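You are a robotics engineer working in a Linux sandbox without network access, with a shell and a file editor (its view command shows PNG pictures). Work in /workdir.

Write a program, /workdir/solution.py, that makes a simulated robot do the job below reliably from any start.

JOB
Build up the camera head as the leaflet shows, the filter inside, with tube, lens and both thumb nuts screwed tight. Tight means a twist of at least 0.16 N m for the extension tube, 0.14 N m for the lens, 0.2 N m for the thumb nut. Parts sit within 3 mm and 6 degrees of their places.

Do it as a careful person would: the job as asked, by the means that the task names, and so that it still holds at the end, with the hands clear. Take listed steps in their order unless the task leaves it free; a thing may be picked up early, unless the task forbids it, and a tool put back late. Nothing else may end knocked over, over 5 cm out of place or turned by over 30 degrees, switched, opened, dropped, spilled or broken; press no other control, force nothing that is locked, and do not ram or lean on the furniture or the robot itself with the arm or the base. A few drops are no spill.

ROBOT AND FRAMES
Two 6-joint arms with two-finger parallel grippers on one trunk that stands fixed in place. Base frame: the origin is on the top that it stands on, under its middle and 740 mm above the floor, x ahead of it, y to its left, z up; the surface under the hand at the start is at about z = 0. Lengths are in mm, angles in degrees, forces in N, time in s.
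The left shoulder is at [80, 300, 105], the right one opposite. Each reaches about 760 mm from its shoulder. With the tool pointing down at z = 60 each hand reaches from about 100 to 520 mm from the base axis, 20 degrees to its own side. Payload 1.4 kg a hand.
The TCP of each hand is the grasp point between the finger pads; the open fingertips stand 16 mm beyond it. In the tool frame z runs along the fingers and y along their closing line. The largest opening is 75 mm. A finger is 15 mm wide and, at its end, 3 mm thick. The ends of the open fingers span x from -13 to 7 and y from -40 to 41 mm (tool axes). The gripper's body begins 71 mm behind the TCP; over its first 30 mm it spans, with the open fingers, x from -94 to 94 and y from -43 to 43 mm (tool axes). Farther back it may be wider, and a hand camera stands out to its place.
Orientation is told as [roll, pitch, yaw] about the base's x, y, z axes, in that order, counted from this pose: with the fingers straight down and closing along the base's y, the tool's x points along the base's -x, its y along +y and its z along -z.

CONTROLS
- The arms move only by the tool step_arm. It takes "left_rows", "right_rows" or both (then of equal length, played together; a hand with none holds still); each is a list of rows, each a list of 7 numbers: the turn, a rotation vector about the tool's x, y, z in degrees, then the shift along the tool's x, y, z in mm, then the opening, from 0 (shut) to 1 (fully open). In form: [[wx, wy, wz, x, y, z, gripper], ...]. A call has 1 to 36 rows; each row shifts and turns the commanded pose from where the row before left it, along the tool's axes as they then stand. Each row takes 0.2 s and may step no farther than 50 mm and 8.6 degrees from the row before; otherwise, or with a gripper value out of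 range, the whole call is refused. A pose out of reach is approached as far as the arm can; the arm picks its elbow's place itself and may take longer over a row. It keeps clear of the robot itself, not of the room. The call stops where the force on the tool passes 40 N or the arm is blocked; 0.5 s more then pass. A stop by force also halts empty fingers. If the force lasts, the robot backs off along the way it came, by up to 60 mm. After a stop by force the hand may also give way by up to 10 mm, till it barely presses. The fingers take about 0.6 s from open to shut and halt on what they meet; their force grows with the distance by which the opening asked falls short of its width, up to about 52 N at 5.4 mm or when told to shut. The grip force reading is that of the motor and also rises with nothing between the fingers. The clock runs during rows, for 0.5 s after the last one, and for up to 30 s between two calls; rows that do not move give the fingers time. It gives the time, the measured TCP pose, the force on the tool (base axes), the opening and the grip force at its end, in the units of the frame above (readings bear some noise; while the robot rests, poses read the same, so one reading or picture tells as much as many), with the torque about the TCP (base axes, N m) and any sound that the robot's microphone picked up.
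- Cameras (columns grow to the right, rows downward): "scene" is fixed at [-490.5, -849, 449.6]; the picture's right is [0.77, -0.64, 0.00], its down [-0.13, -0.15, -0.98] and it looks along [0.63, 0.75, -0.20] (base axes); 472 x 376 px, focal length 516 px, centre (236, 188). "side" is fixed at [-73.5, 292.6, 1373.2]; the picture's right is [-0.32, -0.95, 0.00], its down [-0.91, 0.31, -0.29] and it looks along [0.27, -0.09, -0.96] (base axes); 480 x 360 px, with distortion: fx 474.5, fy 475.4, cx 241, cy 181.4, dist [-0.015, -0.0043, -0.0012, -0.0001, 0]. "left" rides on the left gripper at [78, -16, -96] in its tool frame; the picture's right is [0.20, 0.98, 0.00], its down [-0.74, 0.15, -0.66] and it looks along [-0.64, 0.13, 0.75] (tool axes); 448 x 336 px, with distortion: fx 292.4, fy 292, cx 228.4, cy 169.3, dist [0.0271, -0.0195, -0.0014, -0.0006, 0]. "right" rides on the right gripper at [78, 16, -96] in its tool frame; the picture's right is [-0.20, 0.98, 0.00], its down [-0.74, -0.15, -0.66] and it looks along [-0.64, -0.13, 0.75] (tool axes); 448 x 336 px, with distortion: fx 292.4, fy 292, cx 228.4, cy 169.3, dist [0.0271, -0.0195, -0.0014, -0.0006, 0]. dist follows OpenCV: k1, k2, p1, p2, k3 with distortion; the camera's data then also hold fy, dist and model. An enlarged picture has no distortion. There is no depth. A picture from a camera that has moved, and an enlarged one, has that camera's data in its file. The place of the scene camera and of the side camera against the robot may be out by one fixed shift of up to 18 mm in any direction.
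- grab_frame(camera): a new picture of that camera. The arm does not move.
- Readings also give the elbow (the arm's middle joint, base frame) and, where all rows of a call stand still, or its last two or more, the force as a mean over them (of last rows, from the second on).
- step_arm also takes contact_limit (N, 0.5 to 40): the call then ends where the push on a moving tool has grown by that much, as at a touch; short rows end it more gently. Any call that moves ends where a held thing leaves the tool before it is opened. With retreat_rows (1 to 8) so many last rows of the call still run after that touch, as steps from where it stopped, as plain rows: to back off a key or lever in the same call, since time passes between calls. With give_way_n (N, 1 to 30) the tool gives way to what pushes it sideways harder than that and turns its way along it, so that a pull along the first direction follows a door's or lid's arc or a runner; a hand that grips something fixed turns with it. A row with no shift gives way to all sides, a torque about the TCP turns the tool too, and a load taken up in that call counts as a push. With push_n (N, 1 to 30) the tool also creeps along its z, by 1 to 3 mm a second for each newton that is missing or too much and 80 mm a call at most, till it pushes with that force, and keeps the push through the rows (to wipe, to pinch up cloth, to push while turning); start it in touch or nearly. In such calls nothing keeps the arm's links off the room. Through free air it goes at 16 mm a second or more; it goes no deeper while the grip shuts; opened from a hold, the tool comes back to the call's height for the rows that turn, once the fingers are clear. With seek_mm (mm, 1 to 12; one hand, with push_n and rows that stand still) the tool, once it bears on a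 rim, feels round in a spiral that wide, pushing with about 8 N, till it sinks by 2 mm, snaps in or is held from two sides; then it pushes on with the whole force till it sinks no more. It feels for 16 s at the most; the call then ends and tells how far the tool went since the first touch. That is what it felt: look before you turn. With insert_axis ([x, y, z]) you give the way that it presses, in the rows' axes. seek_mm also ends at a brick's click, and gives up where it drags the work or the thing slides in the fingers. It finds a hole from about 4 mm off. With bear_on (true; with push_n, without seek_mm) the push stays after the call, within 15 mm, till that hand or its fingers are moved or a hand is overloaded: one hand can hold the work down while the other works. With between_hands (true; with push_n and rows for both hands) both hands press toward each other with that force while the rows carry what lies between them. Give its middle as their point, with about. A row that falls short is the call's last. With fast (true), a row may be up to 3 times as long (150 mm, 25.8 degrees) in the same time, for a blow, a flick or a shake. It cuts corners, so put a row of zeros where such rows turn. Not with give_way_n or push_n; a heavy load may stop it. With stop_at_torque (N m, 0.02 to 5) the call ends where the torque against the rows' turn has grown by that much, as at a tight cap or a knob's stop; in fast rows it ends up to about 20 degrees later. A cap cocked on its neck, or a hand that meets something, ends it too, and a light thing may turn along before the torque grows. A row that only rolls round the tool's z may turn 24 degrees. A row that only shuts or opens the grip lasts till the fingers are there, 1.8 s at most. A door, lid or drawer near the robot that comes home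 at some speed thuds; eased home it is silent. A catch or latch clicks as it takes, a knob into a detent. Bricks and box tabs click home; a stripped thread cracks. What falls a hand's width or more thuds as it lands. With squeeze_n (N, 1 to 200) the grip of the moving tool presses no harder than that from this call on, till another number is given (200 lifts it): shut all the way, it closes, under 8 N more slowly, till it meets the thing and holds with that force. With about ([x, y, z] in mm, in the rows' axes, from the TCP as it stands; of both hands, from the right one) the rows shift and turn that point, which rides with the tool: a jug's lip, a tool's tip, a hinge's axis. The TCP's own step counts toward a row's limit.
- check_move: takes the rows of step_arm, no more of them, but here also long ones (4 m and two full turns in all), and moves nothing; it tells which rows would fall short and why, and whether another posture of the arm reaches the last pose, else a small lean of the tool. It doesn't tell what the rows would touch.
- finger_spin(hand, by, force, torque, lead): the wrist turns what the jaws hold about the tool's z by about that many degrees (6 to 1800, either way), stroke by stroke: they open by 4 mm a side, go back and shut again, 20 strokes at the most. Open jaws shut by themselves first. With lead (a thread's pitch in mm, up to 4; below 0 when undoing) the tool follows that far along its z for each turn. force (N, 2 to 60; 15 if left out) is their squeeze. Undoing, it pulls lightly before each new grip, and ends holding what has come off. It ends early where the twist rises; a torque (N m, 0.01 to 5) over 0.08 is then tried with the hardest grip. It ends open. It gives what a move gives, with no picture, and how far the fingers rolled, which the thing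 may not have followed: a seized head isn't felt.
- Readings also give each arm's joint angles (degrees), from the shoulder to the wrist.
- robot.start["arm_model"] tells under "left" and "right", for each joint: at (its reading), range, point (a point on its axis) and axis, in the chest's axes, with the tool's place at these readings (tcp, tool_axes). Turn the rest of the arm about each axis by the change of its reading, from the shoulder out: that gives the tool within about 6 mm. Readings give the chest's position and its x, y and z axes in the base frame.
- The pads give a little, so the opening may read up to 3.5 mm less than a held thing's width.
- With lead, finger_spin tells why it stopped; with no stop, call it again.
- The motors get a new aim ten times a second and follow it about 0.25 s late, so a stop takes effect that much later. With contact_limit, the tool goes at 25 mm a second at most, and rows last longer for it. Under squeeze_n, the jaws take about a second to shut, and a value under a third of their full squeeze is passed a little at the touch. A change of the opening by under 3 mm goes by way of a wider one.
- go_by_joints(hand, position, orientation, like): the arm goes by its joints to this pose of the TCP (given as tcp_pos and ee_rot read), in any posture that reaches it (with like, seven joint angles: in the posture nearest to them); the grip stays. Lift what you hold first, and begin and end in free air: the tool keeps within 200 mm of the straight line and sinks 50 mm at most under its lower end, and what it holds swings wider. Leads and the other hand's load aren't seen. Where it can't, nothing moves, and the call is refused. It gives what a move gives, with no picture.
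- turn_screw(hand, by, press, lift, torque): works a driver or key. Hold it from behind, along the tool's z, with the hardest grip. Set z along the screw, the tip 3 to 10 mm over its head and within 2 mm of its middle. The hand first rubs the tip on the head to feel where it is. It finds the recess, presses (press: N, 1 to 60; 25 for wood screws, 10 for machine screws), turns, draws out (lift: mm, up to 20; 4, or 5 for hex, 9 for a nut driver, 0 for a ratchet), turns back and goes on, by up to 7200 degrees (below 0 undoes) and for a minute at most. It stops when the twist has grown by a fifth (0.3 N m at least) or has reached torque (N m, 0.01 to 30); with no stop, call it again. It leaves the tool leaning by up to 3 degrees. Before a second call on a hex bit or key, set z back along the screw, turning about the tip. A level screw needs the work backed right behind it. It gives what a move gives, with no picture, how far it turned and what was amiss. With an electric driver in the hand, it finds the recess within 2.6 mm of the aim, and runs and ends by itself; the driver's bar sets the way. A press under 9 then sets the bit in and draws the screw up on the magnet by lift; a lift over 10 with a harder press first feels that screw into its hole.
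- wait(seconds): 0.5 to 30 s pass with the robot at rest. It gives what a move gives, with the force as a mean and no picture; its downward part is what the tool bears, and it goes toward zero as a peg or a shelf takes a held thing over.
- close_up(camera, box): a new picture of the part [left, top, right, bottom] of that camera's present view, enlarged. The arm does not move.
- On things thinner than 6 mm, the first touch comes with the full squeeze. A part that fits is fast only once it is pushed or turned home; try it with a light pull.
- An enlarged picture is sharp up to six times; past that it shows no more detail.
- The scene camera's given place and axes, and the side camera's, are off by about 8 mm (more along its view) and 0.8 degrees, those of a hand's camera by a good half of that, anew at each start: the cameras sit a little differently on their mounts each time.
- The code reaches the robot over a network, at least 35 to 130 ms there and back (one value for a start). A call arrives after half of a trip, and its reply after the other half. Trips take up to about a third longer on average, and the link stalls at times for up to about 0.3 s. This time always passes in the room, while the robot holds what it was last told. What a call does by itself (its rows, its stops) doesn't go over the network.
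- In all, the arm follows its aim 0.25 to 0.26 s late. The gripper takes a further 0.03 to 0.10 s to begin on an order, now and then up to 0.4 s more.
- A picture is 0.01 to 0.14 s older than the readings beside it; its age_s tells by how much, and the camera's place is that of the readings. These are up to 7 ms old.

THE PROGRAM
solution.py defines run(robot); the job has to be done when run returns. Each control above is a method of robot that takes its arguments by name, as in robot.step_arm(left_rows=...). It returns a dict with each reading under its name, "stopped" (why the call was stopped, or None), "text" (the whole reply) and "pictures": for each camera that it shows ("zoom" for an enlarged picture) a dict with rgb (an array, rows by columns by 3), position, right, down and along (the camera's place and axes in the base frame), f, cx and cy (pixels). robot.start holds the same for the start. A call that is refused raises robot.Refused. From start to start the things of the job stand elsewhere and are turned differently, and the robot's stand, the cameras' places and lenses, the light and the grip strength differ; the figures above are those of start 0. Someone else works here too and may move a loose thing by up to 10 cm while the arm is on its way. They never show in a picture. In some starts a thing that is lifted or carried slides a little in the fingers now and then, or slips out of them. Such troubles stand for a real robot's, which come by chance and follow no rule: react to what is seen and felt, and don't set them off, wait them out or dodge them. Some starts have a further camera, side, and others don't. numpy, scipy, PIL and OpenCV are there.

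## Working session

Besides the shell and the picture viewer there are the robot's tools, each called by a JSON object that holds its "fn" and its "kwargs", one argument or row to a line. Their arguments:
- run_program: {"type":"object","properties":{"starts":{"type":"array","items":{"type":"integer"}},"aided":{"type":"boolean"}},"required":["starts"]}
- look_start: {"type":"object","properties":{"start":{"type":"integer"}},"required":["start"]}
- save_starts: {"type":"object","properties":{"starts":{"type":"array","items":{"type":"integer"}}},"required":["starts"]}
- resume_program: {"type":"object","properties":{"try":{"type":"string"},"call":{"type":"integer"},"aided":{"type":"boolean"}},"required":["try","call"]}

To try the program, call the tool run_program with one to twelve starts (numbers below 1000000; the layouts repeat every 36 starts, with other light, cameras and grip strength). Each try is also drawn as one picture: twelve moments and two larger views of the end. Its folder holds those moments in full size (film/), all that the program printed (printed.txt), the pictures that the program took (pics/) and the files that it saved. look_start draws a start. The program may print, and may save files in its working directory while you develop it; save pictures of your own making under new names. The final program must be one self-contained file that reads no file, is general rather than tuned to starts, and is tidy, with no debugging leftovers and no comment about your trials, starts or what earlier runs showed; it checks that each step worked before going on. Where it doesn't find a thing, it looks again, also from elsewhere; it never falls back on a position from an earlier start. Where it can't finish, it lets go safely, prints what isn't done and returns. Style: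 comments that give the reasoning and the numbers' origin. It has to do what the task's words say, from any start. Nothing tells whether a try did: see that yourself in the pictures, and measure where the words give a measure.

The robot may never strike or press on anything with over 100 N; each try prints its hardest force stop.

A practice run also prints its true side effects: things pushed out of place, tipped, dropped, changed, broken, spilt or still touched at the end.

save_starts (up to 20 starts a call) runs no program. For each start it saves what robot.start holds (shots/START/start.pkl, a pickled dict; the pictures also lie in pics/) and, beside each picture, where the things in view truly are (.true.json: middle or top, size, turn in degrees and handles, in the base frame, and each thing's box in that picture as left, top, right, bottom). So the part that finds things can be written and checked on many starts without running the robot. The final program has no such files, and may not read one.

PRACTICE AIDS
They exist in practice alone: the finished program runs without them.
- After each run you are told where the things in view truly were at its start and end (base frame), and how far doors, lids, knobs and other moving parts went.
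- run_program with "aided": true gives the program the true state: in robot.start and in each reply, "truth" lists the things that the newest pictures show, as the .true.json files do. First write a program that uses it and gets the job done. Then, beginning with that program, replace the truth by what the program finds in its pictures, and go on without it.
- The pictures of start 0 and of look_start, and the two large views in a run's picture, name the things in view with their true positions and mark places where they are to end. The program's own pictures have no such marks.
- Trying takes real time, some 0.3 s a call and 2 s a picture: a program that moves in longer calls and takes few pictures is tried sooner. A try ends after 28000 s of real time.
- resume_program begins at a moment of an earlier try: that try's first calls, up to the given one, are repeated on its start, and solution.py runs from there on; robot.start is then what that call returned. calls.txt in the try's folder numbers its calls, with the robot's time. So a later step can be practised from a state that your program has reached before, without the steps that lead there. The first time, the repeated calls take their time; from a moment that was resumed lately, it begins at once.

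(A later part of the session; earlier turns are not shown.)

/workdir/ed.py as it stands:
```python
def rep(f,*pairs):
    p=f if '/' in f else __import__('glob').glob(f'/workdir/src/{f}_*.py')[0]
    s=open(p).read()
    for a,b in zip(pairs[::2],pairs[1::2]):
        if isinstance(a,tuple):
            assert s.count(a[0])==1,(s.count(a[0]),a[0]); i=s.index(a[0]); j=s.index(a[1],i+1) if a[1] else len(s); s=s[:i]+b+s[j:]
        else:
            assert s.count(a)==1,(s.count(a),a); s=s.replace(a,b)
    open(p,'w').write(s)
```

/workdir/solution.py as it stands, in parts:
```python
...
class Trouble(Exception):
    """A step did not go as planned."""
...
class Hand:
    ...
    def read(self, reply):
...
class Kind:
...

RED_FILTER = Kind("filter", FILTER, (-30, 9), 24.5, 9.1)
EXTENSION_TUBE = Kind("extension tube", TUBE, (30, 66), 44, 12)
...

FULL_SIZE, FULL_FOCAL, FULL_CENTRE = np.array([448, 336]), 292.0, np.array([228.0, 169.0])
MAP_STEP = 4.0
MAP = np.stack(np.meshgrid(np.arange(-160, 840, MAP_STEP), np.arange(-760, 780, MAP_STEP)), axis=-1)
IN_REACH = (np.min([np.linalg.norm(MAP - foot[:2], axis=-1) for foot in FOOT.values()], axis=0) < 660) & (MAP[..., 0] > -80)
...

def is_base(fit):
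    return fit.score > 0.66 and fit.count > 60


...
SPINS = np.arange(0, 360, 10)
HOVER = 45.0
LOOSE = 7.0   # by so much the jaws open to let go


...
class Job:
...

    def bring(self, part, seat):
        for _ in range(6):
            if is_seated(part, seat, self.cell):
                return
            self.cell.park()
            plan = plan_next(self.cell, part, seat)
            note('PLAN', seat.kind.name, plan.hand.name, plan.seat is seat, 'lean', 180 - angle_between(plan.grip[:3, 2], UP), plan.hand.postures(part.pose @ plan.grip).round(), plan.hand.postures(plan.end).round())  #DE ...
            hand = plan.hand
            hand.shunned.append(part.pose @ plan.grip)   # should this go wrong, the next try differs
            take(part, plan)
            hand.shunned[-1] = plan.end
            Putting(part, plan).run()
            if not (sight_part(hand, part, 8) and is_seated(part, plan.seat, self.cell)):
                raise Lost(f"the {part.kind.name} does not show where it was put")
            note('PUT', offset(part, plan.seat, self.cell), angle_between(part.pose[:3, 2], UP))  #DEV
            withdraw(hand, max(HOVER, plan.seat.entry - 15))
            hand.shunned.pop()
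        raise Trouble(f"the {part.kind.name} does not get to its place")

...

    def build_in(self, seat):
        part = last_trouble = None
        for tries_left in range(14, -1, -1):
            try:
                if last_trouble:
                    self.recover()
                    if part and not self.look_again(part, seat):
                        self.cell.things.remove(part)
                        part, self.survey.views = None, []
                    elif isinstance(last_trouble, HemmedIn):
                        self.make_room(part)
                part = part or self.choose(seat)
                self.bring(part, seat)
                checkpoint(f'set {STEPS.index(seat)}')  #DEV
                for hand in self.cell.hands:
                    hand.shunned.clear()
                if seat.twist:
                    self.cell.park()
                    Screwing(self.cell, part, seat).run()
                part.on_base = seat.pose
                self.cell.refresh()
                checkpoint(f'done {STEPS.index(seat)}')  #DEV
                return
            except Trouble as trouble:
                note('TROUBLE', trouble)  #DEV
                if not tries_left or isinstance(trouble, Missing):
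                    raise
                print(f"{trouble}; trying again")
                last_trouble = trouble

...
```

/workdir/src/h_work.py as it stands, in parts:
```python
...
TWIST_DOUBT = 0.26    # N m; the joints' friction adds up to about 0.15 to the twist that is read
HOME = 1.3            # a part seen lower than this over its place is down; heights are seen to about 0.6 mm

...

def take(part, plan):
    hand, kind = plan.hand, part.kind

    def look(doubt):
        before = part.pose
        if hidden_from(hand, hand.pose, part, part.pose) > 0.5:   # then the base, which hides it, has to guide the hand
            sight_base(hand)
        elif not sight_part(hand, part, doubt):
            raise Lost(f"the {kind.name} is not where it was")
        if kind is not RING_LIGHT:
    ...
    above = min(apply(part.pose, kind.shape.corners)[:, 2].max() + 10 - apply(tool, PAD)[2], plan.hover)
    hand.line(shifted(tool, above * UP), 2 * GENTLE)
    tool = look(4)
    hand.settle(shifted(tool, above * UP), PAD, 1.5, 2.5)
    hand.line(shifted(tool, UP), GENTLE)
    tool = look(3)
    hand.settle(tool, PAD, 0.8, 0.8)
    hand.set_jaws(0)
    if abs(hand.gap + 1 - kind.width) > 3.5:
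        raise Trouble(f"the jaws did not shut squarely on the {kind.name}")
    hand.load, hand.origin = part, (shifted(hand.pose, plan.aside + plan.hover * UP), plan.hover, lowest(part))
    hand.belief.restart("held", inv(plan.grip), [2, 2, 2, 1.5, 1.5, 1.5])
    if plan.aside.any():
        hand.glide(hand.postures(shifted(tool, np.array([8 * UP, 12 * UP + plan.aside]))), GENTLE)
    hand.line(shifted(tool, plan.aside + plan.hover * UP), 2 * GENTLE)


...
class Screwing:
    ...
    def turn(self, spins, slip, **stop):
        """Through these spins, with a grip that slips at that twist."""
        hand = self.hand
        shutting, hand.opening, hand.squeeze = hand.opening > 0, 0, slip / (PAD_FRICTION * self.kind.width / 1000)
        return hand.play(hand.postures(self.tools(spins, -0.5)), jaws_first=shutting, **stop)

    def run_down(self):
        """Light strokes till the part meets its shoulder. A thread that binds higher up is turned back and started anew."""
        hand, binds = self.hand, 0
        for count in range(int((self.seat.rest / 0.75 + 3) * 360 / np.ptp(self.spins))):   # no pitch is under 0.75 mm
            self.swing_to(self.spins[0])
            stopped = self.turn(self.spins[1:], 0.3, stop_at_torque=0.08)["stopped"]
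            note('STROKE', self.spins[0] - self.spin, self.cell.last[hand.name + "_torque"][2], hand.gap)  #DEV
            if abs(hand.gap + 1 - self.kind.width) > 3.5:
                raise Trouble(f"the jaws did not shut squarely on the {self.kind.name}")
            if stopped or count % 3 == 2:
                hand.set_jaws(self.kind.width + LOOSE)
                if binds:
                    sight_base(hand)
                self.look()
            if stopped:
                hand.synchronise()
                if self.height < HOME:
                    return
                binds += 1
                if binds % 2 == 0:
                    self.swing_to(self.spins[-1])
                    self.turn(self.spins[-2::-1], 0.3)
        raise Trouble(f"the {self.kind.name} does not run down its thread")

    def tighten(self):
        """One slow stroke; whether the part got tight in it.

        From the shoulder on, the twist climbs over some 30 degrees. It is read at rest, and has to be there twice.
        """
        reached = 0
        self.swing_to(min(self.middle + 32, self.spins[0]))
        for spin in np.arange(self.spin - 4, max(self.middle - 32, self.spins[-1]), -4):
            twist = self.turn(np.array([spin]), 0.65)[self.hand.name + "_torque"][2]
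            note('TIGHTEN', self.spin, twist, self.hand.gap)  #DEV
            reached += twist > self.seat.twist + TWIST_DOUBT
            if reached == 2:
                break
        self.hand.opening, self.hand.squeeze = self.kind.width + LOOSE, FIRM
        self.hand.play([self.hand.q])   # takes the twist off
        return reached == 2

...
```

View /workdir/v/a.png

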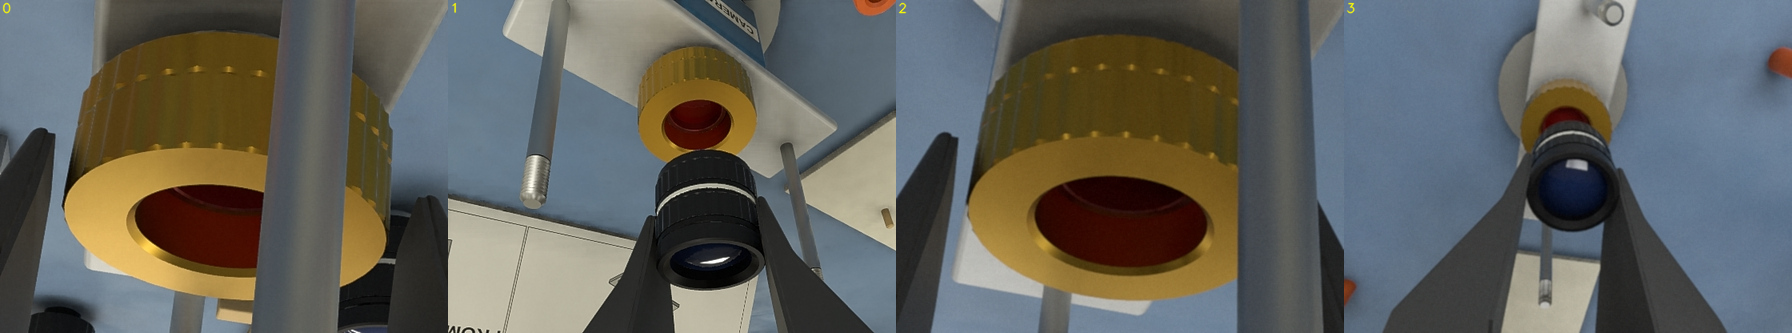

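```bash
cd /workdir; cp -r src bak_src_6; python3 - <<'E'
from ed import rep
rep('f','''RED_FILTER = Kind(''','''# The pads sit so high that the fingertips clear whatever the part is put into or onto.
RED_FILTER = Kind(''',
'''FULL_SIZE, FULL_FOCAL, FULL_CENTRE =''','''# A hand camera's whole picture, from the robot's description. This only aims an enlarged one, which brings its own data.
FULL_SIZE, FULL_FOCAL, FULL_CENTRE =''',
'''MAP_STEP = 4.0
''','''MAP_STEP = 4.0   # the map is a grid on the bench, fine enough for the 15 mm of a spacer
''',
'''def is_base(fit):
''','''def is_base(fit):
    """The base matches some four fifths of its edges; print and clutter match up to about half."""
''')
rep('g','''HOVER = 45.0
LOOSE = 7.0   # by so much the jaws open to let go
''','''HOVER = 45.0   # from so high over its grip a part is in full view, and clear of the fingers
LOOSE = 7.0    # by so much the jaws open to let go: enough for an aim 3 mm off, yet they pass between the studs
''')
rep('h','''HOME = 1.3 ''','''# N m. While running down, the jaws slip before a crossed thread can come to harm, and a stroke stops at a
# rise that is just over the joints' friction. For tightening they hold a little more than is to be read.
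RUNNING_SLIP, RUNNING_STOP, TIGHTENING_SLIP = 0.3, 0.08, 0.65
HOME = 1.3 ''',
'self.turn(self.spins[1:], 0.3, stop_at_torque=0.08)','self.turn(self.spins[1:], RUNNING_SLIP, stop_at_torque=RUNNING_STOP)',
'self.turn(self.spins[-2::-1], 0.3)','self.turn(self.spins[-2::-1], RUNNING_SLIP)',
'self.turn(np.array([spin]), 0.65)','self.turn(np.array([spin]), TIGHTENING_SLIP)',
'''    if abs(hand.gap + 1 - kind.width) > 3.5:
        raise Trouble(f"the jaws did not shut squarely on the {kind.name}")
''','''    check_grip(hand, kind)
''',
'''            if abs(hand.gap + 1 - self.kind.width) > 3.5:
                raise Trouble(f"the jaws did not shut squarely on the {self.kind.name}")
''','''            check_grip(hand, self.kind)
''',
'def take(part, plan):\n','''def check_grip(hand, kind):
    if abs(hand.gap + 1 - kind.width) > 3.5:   # the pads give, so the gap reads a little short
        raise Trouble(f"the jaws did not shut squarely on the {kind.name}")


def take(part, plan):
    """Grips and lifts a part. It is looked at three times on the way down, as someone may have moved it."""
''')
s=open('src/h_work.py').read()
a=s.index('# N m. While running');b=s.index('HOME = 1.3');c=s.index('\n',b)+1
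open('src/h_work.py','w').write(s[:a]+s[b:c]+s[a:b]+s[c:])
rep('i','''    def build_in(self, seat):
''','''    def build_in(self, seat):
        """One step of the leaflet. There are many tries, as a part can slip out of the fingers several times running."""
''','''    def bring(self, part, seat):
''','''    def bring(self, part, seat):
        """Moves a part till it is seen in its seat, by way of the bench if it has to be gripped anew."""
''')
E
python3 build.py; awk 'length>125{print FILENAME": "FNR": "length}' solution.py | wc -l; grep -nE "note\(|checkpoint|#DEV|open\(|pickle|\.last\b" solution.py; grep -nE '(#|""").*\b(trial|start [0-9]|runs?\b|tried|earlier)' solution.py; sed -n '/^PAD_FRICTION/,/^class Lost/p' solution.py; python3 -c "import solution; print(solution.run)"; cp solution.py final_1.py
```

```text
1975 lines
18
185:        """For each direction, how far every pixel is from an edge that runs that way."""
PAD_FRICTION = 0.47   # the jaws slip on a knurled rim at this times their squeeze times its diameter
TWIST_DOUBT = 0.26    # N m; the joints' friction adds up to about 0.15 to the twist that is read
HOME = 1.3            # a part seen lower than this over its place is down; heights are seen to about 0.6 mm
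# N m. While running down, the jaws slip before a crossed thread can come to harm, and a stroke stops at a
# rise that is just over the joints' friction. For tightening they hold a little more than is to be read.
RUNNING_SLIP, RUNNING_STOP, TIGHTENING_SLIP = 0.3, 0.08, 0.65


class Lost(Trouble):
<function run at 0x7fcabc5f2660>
```

```bash
cd /workdir; python3 -c "
import numpy as np
r=np.random.default_rng(5);p=r.permutation(36);s=[int(36*r.integers(100,27000)+l) for l in p]
for i in range(3): print(s[12*i:12*i+12],list(map(int,p[12*i:12*i+12])))"
```

```text
[223721, 530829, 870734, 859578, 848265, 300411, 21540, 757178, 688723, 750223, 4786, 40279] [17, 9, 2, 6, 33, 27, 12, 26, 7, 19, 34, 31]
[491051, 328162, 426486, 905507, 200435, 514896, 318243, 289249, 784340, 151985, 310045, 118648] [11, 22, 30, 35, 23, 24, 3, 25, 8, 29, 13, 28]
[147925, 275740, 680036, 564824, 437961, 167774, 777294, 778108, 231665, 61431, 313282, 144972] [1, 16, 32, 20, 21, 14, 18, 4, 5, 15, 10, 0]
```

{"fn": "run_program", "kwargs": {
  "starts": [223721,530829,870734,859578,848265,300411,21540,757178,688723,750223,4786,40279]
}}

```text
start 223721: the program ran to its end; ended at 1595 s after 657 calls; force stops 0; side effects: none; picture: runs/033_start223721/film.png
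truly, at the start (base frame, mm): red filter middle [431.0, 589.0, 5.0], turned 9.0 degrees; ring light middle [384.0, 124.0, 16.0], turned 55.0 degrees; spacer middle [407.0, 509.0, 28.0], turned -127.0 degrees; spacer middle [274.0, 433.0, 34.0], turned 46.0 degrees; extension tube middle [203.0, 178.0, 9.0], turned -95.0 degrees; lens middle [305.0, 276.0, 19.0], turned 144.0 degrees; thumb nut middle [351.0, -136.0, 8.0], turned 178.0 degrees; thumb nut middle [286.0, 126.0, 8.0], turned -11.0 degrees; optics board middle [304.0, 430.0, 11.0], turned -85.0 degrees; light rest middle [357.0, 44.0, 6.0], turned -98.0 degrees
truly, at the end (base frame, mm): red filter middle [370.0, 200.0, 59.0], turned 134.0 degrees; ring light middle [370.0, 200.0, 116.0], turned 90.0 degrees; spacer middle [371.0, 256.0, 80.0], turned -136.0 degrees; spacer middle [370.0, 144.0, 80.0], turned 55.0 degrees; extension tube middle [370.0, 200.0, 65.0], turned 175.0 degrees; lens middle [370.0, 200.0, 88.0], turned 135.0 degrees; thumb nut middle [370.0, 256.0, 125.0], turned 170.0 degrees; thumb nut middle [370.0, 144.0, 125.0], turned 40.0 degrees; optics board middle [304.0, 430.0, 11.0], turned -85.0 degrees

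start 530829: the program ran to its end; ended at 1733 s after 741 calls; force stops 0; side effects: none; picture: runs/033_start530829/film.png
truly, at the start (base frame, mm): red filter middle [158.0, 148.0, 5.0], turned -63.0 degrees; ring light middle [231.0, -230.0, 8.0], turned -19.0 degrees; spacer middle [509.0, 84.0, 28.0], turned 20.0 degrees; spacer middle [358.0, 344.0, 28.0], turned 38.0 degrees; extension tube middle [208.0, 11.0, 9.0], turned -82.0 degrees; lens middle [339.0, 39.0, 19.0], turned -9.0 degrees; thumb nut middle [479.0, -112.0, 8.0], turned -42.0 degrees; thumb nut middle [278.0, -14.0, 8.0], turned -157.0 degrees; light rest middle [410.0, -270.0, 6.0], turned -90.0 degrees; optics board middle [370.0, 170.0, 11.0], turned -90.0 degrees; leaflet middle [646.0, -61.0, 133.0], turned -94.0 degrees; box of nitrile gloves middle [690.0, 480.0, 33.0], turned -86.0 degrees
truly, at the end (base frame, mm): red filter middle [370.0, -50.0, 59.0], turned -2.0 degrees; ring light middle [370.0, -50.0, 116.0], turned 90.0 degrees; spacer middle [370.0, -106.0, 80.0], turned 50.0 degrees; spacer middle [371.0, 6.0, 80.0], turned 75.0 degrees; extension tube middle [370.0, -50.0, 65.0], turned 30.0 degrees; lens middle [370.0, -50.0, 88.0], turned 23.0 degrees; thumb nut middle [370.0, -106.0, 125.0], turned -71.0 degrees; thumb nut middle [370.0, 6.0, 125.0], turned -109.0 degrees; optics board middle [370.0, 170.0, 11.0], turned -90.0 degrees; light rest middle [410.0, -270.0, 6.0], turned -90.0 degrees
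the right arm has no free way; trying again
the jaws did not shut squarely on the lens; trying again

start 870734: the program ran to its end; ended at 1559 s after 635 calls; force stops 0; side effects: none; picture: runs/033_start870734/film.png
truly, at the start (base frame, mm): red filter middle [347.0, -135.0, 5.0], turned 41.0 degrees; ring light middle [207.0, -416.0, 8.0], turned -51.0 degrees; spacer middle [413.0, 107.0, 34.0], turned 140.0 degrees; spacer middle [260.0, -8.0, 28.0], turned -13.0 degrees; extension tube middle [430.0, -145.0, 9.0], turned -80.0 degrees; lens middle [491.0, 257.0, 19.0], turned -115.0 degrees; thumb nut middle [207.0, 102.0, 8.0], turned -70.0 degrees; thumb nut middle [213.0, -374.0, 8.0], turned -150.0 degrees; light rest middle [410.0, -270.0, 6.0], turned -90.0 degrees; optics board middle [370.0, 170.0, 11.0], turned -90.0 degrees; box of nitrile gloves middle [690.0, 480.0, 33.0], turned -86.0 degrees; leaflet middle [667.0, 11.0, 133.0], turned -95.0 degrees
truly, at the end (base frame, mm): red filter middle [370.0, -50.0, 59.0], turned -89.0 degrees; ring light middle [370.0, -50.0, 116.0], turned 90.0 degrees; spacer middle [371.0, 6.0, 80.0], turned -178.0 degrees; spacer middle [370.0, -106.0, 80.0], turned -62.0 degrees; extension tube middle [370.0, -50.0, 65.0], turned 61.0 degrees; lens middle [370.0, -50.0, 88.0], turned -70.0 degrees; thumb nut middle [370.0, -106.0, 125.0], turned -68.0 degrees; thumb nut middle [370.0, 6.0, 125.0], turned -21.0 degrees; light rest middle [410.0, -270.0, 6.0], turned -90.0 degrees; optics board middle [370.0, 170.0, 11.0], turned -90.0 degrees

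start 859578: the program ran to its end; ended at 1522 s after 630 calls; force stops 0; side effects: none; picture: runs/033_start859578/film.png
truly, at the start (base frame, mm): red filter middle [257.0, -67.0, 5.0], turned -178.0 degrees; ring light middle [413.0, -198.0, 16.0], turned 179.0 degrees; spacer middle [159.0, 120.0, 34.0], turned -10.0 degrees; spacer middle [398.0, 52.0, 28.0], turned 34.0 degrees; extension tube middle [217.0, 210.0, 15.0], turned -137.0 degrees; lens middle [356.0, 136.0, 19.0], turned 142.0 degrees; thumb nut middle [312.0, -252.0, 8.0], turned 142.0 degrees; thumb nut middle [424.0, -23.0, 8.0], turned -5.0 degrees; light rest middle [400.0, -260.0, 6.0], turned -75.0 degrees; optics board middle [212.0, 187.0, 11.0], turned -92.0 degrees; leaflet middle [618.0, 79.0, 133.0], turned -92.0 degrees; box of nitrile gloves middle [640.0, 530.0, 33.0], turned -86.0 degrees
truly, at the end (base frame, mm): red filter middle [320.0, 0.0, 59.0], turned 165.0 degrees; ring light middle [320.0, 0.0, 116.0], turned -90.0 degrees; spacer middle [320.0, 56.0, 80.0], turned -61.0 degrees; spacer middle [320.0, -56.0, 80.0], turned -9.0 degrees; extension tube middle [320.0, 0.0, 65.0], turned 140.0 degrees; lens middle [320.0, 0.0, 88.0], turned 102.0 degrees; thumb nut middle [320.0, 56.0, 125.0], turned 178.0 degrees; thumb nut middle [320.0, -56.0, 125.0], turned -56.0 degrees; optics board middle [212.0, 187.0, 11.0], turned -92.0 degrees; light rest middle [400.0, -260.0, 6.0], turned -75.0 degrees

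start 848265: the program ran to its end; ended at 1729 s after 732 calls; force stops 0; side effects: none; picture: runs/033_start848265/film.png
truly, at the start (base frame, mm): red filter middle [277.0, 186.0, 11.0], turned -94.0 degrees; ring light middle [342.0, -498.0, 15.0], turned 85.0 degrees; spacer middle [452.0, -81.0, 28.0], turned 41.0 degrees; spacer middle [262.0, -52.0, 28.0], turned -2.0 degrees; extension tube middle [327.0, -65.0, 9.0], turned -179.0 degrees; lens middle [535.0, 180.0, 19.0], turned 15.0 degrees; thumb nut middle [156.0, -107.0, 8.0], turned 15.0 degrees; thumb nut middle [443.0, -172.0, 8.0], turned -109.0 degrees; light rest middle [332.0, -394.0, 6.0], turned -78.0 degrees; optics board middle [330.0, 114.0, 11.0], turned -90.0 degrees; leaflet middle [644.0, -121.0, 133.0], turned -82.0 degrees; box of nitrile gloves middle [690.0, 380.0, 33.0], turned -86.0 degrees
truly, at the end (base frame, mm): red filter middle [370.0, -150.0, 59.0], turned 97.0 degrees; ring light middle [370.0, -150.0, 116.0], turned -90.0 degrees; spacer middle [370.0, -206.0, 80.0], turned 85.0 degrees; spacer middle [370.0, -94.0, 80.0], turned 69.0 degrees; extension tube middle [370.0, -150.0, 65.0], turned 12.0 degrees; lens middle [370.0, -150.0, 88.0], turned 10.0 degrees; thumb nut middle [370.0, -94.0, 125.0], turned 42.0 degrees; thumb nut middle [370.0, -206.0, 125.0], turned 74.0 degrees; light rest middle [332.0, -394.0, 6.0], turned -78.0 degrees; optics board middle [330.0, 114.0, 11.0], turned -90.0 degrees
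the filter does not go in; trying again

start 300411: the program ran to its end; ended at 1572 s after 658 calls; force stops 0; side effects: none; picture: runs/033_start300411/film.png
truly, at the start (base frame, mm): red filter middle [185.0, 126.0, 5.0], turned 168.0 degrees; ring light middle [370.0, -295.0, 14.0], turned 77.0 degrees; spacer middle [139.0, 92.0, 28.0], turned -67.0 degrees; spacer middle [356.0, 37.0, 28.0], turned -43.0 degrees; extension tube middle [482.0, -80.0, 9.0], turned -145.0 degrees; lens middle [441.0, 250.0, 25.0], turned 72.0 degrees; thumb nut middle [452.0, -184.0, 8.0], turned -139.0 degrees; thumb nut middle [234.0, 19.0, 8.0], turned 65.0 degrees; light rest middle [428.0, -273.0, 6.0], turned -108.0 degrees; optics board middle [405.0, 189.0, 11.0], turned -104.0 degrees; box of nitrile gloves middle [690.0, 480.0, 33.0], turned -86.0 degrees; leaflet middle [652.0, -8.0, 133.0], turned -93.0 degrees
truly, at the end (base frame, mm): red filter middle [370.0, -50.0, 59.0], turned -18.0 degrees; ring light middle [370.0, -50.0, 116.0], turned 90.0 degrees; spacer middle [370.0, 6.0, 80.0], turned -39.0 degrees; spacer middle [370.0, -106.0, 80.0], turned 5.0 degrees; extension tube middle [370.0, -50.0, 65.0], turned -68.0 degrees; lens middle [370.0, -50.0, 88.0], turned 122.0 degrees; thumb nut middle [370.0, -106.0, 125.0], turned -127.0 degrees; thumb nut middle [370.0, 6.0, 125.0], turned 89.0 degrees; light rest middle [428.0, -273.0, 6.0], turned -107.0 degrees; optics board middle [405.0, 189.0, 11.0], turned -104.0 degrees

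start 21540: the program ran to its end; ended at 1750 s after 750 calls; force stops 0; side effects: none; picture: runs/033_start21540/film.png
truly, at the start (base frame, mm): red filter middle [316.0, 55.0, 5.0], turned -1.0 degrees; ring light middle [389.0, -43.0, 8.0], turned -21.0 degrees; spacer middle [498.0, 306.0, 28.0], turned -56.0 degrees; spacer middle [517.0, 44.0, 28.0], turned 154.0 degrees; extension tube middle [464.0, 137.0, 9.0], turned 34.0 degrees; lens middle [297.0, 160.0, 19.0], turned -35.0 degrees; thumb nut middle [235.0, -123.0, 8.0], turned -124.0 degrees; thumb nut middle [333.0, -178.0, 8.0], turned -169.0 degrees; optics board middle [370.0, 270.0, 11.0], turned -90.0 degrees; light rest middle [410.0, -170.0, 6.0], turned -90.0 degrees; leaflet middle [662.0, 113.0, 133.0], turned -97.0 degrees; box of nitrile gloves middle [690.0, 580.0, 33.0], turned -86.0 degrees
truly, at the end (base frame, mm): red filter middle [370.0, 50.0, 59.0], turned -107.0 degrees; ring light middle [370.0, 50.0, 116.0], turned -90.0 degrees; spacer middle [370.0, 106.0, 80.0], turned -61.0 degrees; spacer middle [371.0, -6.0, 80.0], turned -178.0 degrees; extension tube middle [370.0, 50.0, 65.0], turned -84.0 degrees; lens middle [370.0, 50.0, 88.0], turned 86.0 degrees; thumb nut middle [370.0, 106.0, 125.0], turned -111.0 degrees; thumb nut middle [370.0, -6.0, 125.0], turned 172.0 degrees; optics board middle [370.0, 270.0, 11.0], turned -90.0 degrees; light rest middle [410.0, -170.0, 6.0], turned -90.0 degrees
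the filter does not go in; trying again

start 757178: the program ran to its end; ended at 1706 s after 712 calls; force stops 0; side effects: none; picture: runs/033_start757178/film.png
truly, at the start (base frame, mm): red filter middle [243.0, -62.0, 5.0], turned -94.0 degrees; ring light middle [396.0, -99.0, 8.0], turned 72.0 degrees; spacer middle [419.0, 254.0, 28.0], turned -160.0 degrees; spacer middle [59.0, 151.0, 28.0], turned 47.0 degrees; extension tube middle [170.0, -91.0, 9.0], turned 47.0 degrees; lens middle [299.0, -21.0, 19.0], turned -84.0 degrees; thumb nut middle [432.0, -270.0, 8.0], turned 130.0 degrees; thumb nut middle [424.0, -357.0, 8.0], turned 172.0 degrees; light rest middle [360.0, -320.0, 6.0], turned -90.0 degrees; optics board middle [320.0, 120.0, 11.0], turned -90.0 degrees; box of nitrile gloves middle [640.0, 430.0, 33.0], turned -86.0 degrees; leaflet middle [586.0, -41.0, 133.0], turned -96.0 degrees
truly, at the end (base frame, mm): red filter middle [320.0, -100.0, 59.0], turned 162.0 degrees; ring light middle [320.0, -100.0, 116.0], turned 90.0 degrees; spacer middle [320.0, -44.0, 80.0], turned -127.0 degrees; spacer middle [320.0, -156.0, 80.0], turned -23.0 degrees; extension tube middle [320.0, -100.0, 65.0], turned 45.0 degrees; lens middle [320.0, -100.0, 88.0], turned -29.0 degrees; thumb nut middle [320.0, -156.0, 125.0], turned 77.0 degrees; thumb nut middle [320.0, -44.0, 125.0], turned -135.0 degrees; light rest middle [360.0, -320.0, 6.0], turned -90.0 degrees; optics board middle [320.0, 120.0, 11.0], turned -90.0 degrees

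start 688723: the program ran to its end; ended at 1613 s after 704 calls; force stops 0; side effects: none; picture: runs/033_start688723/film.png
truly, at the start (base frame, mm): red filter middle [423.0, 39.0, 5.0], turned 172.0 degrees; ring light middle [374.0, -187.0, 15.0], turned -143.0 degrees; spacer middle [450.0, -90.0, 28.0], turned 97.0 degrees; spacer middle [342.0, 312.0, 7.0], turned 71.0 degrees; extension tube middle [210.0, 115.0, 9.0], turned 78.0 degrees; lens middle [254.0, -108.0, 19.0], turned -144.0 degrees; thumb nut middle [246.0, -27.0, 8.0], turned -138.0 degrees; thumb nut middle [253.0, -404.0, 8.0], turned -133.0 degrees; light rest middle [393.0, -250.0, 6.0], turned -106.0 degrees; optics board middle [417.0, 207.0, 11.0], turned -100.0 degrees; leaflet middle [629.0, -162.0, 133.0], turned -102.0 degrees; box of nitrile gloves middle [690.0, 480.0, 33.0], turned -86.0 degrees
truly, at the end (base frame, mm): red filter middle [370.0, -50.0, 59.0], turned 172.0 degrees; ring light middle [370.0, -50.0, 116.0], turned -90.0 degrees; spacer middle [370.0, -106.0, 80.0], turned 101.0 degrees; spacer middle [370.0, 6.0, 80.0], turned -52.0 degrees; extension tube middle [370.0, -50.0, 65.0], turned 142.0 degrees; lens middle [370.0, -50.0, 88.0], turned -93.0 degrees; thumb nut middle [370.0, -106.0, 125.0], turned -79.0 degrees; thumb nut middle [370.0, 6.0, 125.0], turned -20.0 degrees; light rest middle [393.0, -250.0, 6.0], turned -106.0 degrees; optics board middle [417.0, 207.0, 11.0], turned -100.0 degrees

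start 750223: the program ran to its end; ended at 1589 s after 673 calls; force stops 0; side effects: none; picture: runs/033_start750223/film.png
truly, at the start (base frame, mm): red filter middle [138.0, 124.0, 5.0], turned 98.0 degrees; ring light middle [296.0, -67.0, 8.0], turned 177.0 degrees; spacer middle [393.0, 65.0, 28.0], turned 11.0 degrees; spacer middle [287.0, 146.0, 28.0], turned 82.0 degrees; extension tube middle [388.0, 277.0, 9.0], turned 86.0 degrees; lens middle [158.0, -9.0, 19.0], turned -5.0 degrees; thumb nut middle [338.0, 129.0, 8.0], turned 88.0 degrees; thumb nut middle [141.0, 40.0, 8.0], turned 178.0 degrees; optics board middle [270.0, 270.0, 11.0], turned -90.0 degrees; light rest middle [310.0, -170.0, 6.0], turned -90.0 degrees; leaflet middle [550.0, 84.0, 133.0], turned -85.0 degrees; box of nitrile gloves middle [590.0, 580.0, 33.0], turned -86.0 degrees
truly, at the end (base frame, mm): red filter middle [270.0, 50.0, 59.0], turned -158.0 degrees; ring light middle [270.0, 50.0, 116.0], turned 90.0 degrees; spacer middle [271.0, -6.0, 80.0], turned 5.0 degrees; spacer middle [270.0, 106.0, 80.0], turned 152.0 degrees; extension tube middle [270.0, 50.0, 65.0], turned 90.0 degrees; lens middle [270.0, 50.0, 88.0], turned -35.0 degrees; thumb nut middle [270.0, 106.0, 125.0], turned 60.0 degrees; thumb nut middle [270.0, -6.0, 125.0], turned 54.0 degrees; optics board middle [270.0, 270.0, 11.0], turned -90.0 degrees; light rest middle [310.0, -170.0, 6.0], turned -90.0 degrees

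start 4786: the program ran to its end; ended at 1578 s after 644 calls; force stops 0; side effects: none; picture: runs/033_start4786/film.png
truly, at the start (base frame, mm): red filter middle [124.0, 138.0, 5.0], turned 81.0 degrees; ring light middle [463.0, -14.0, 8.0], turned -69.0 degrees; spacer middle [166.0, 67.0, 28.0], turned 18.0 degrees; spacer middle [497.0, 138.0, 28.0], turned 40.0 degrees; extension tube middle [277.0, -1.0, 9.0], turned -115.0 degrees; lens middle [494.0, 212.0, 19.0], turned -53.0 degrees; thumb nut middle [353.0, -160.0, 8.0], turned -40.0 degrees; thumb nut middle [167.0, -337.0, 8.0], turned 178.0 degrees; light rest middle [410.0, -270.0, 6.0], turned -90.0 degrees; optics board middle [370.0, 170.0, 11.0], turned -90.0 degrees; box of nitrile gloves middle [690.0, 480.0, 33.0], turned -86.0 degrees; leaflet middle [654.0, -3.0, 133.0], turned -89.0 degrees
truly, at the end (base frame, mm): red filter middle [370.0, -50.0, 59.0], turned 172.0 degrees; ring light middle [370.0, -50.0, 116.0], turned -90.0 degrees; spacer middle [370.0, -106.0, 80.0], turned 58.0 degrees; spacer middle [370.0, 6.0, 80.0], turned 45.0 degrees; extension tube middle [370.0, -50.0, 65.0], turned -35.0 degrees; lens middle [370.0, -50.0, 88.0], turned -100.0 degrees; thumb nut middle [370.0, -106.0, 125.0], turned 119.0 degrees; thumb nut middle [370.0, 6.0, 125.0], turned 139.0 degrees; light rest middle [410.0, -270.0, 6.0], turned -90.0 degrees; optics board middle [370.0, 170.0, 11.0], turned -90.0 degrees

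start 40279: the program ran to its end; ended at 1584 s after 623 calls; force stops 0; side effects: none; picture: runs/033_start40279/film.png
truly, at the start (base frame, mm): red filter middle [208.0, 116.0, 5.0], turned -178.0 degrees; ring light middle [195.0, -18.0, 8.0], turned 0.0 degrees; spacer middle [147.0, 240.0, 28.0], turned 43.0 degrees; spacer middle [166.0, 123.0, 7.0], turned 153.0 degrees; extension tube middle [377.0, 24.0, 9.0], turned -9.0 degrees; lens middle [355.0, 380.0, 25.0], turned -117.0 degrees; thumb nut middle [133.0, -92.0, 8.0], turned -57.0 degrees; thumb nut middle [198.0, 56.0, 8.0], turned 68.0 degrees; optics board middle [360.0, 309.0, 11.0], turned -98.0 degrees; light rest middle [360.0, -120.0, 6.0], turned -90.0 degrees; leaflet middle [570.0, 15.0, 133.0], turned -95.0 degrees; box of nitrile gloves middle [640.0, 630.0, 33.0], turned -86.0 degrees
truly, at the end (base frame, mm): red filter middle [320.0, 100.0, 59.0], turned 37.0 degrees; ring light middle [320.0, 100.0, 116.0], turned -90.0 degrees; spacer middle [320.0, 156.0, 80.0], turned -157.0 degrees; spacer middle [320.0, 44.0, 80.0], turned 89.0 degrees; extension tube middle [320.0, 100.0, 65.0], turned -97.0 degrees; lens middle [320.0, 100.0, 88.0], turned 34.0 degrees; thumb nut middle [320.0, 156.0, 125.0], turned 43.0 degrees; thumb nut middle [320.0, 44.0, 125.0], turned -18.0 degrees; optics board middle [360.0, 309.0, 11.0], turned -98.0 degrees; light rest middle [360.0, -120.0, 6.0], turned -90.0 degrees
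something is in the left hand's way; trying again
the spacer does not show where it was put; trying again
```

```bash
cd /workdir; python3 build.py exp/none.py
```

```text
2072 lines
```

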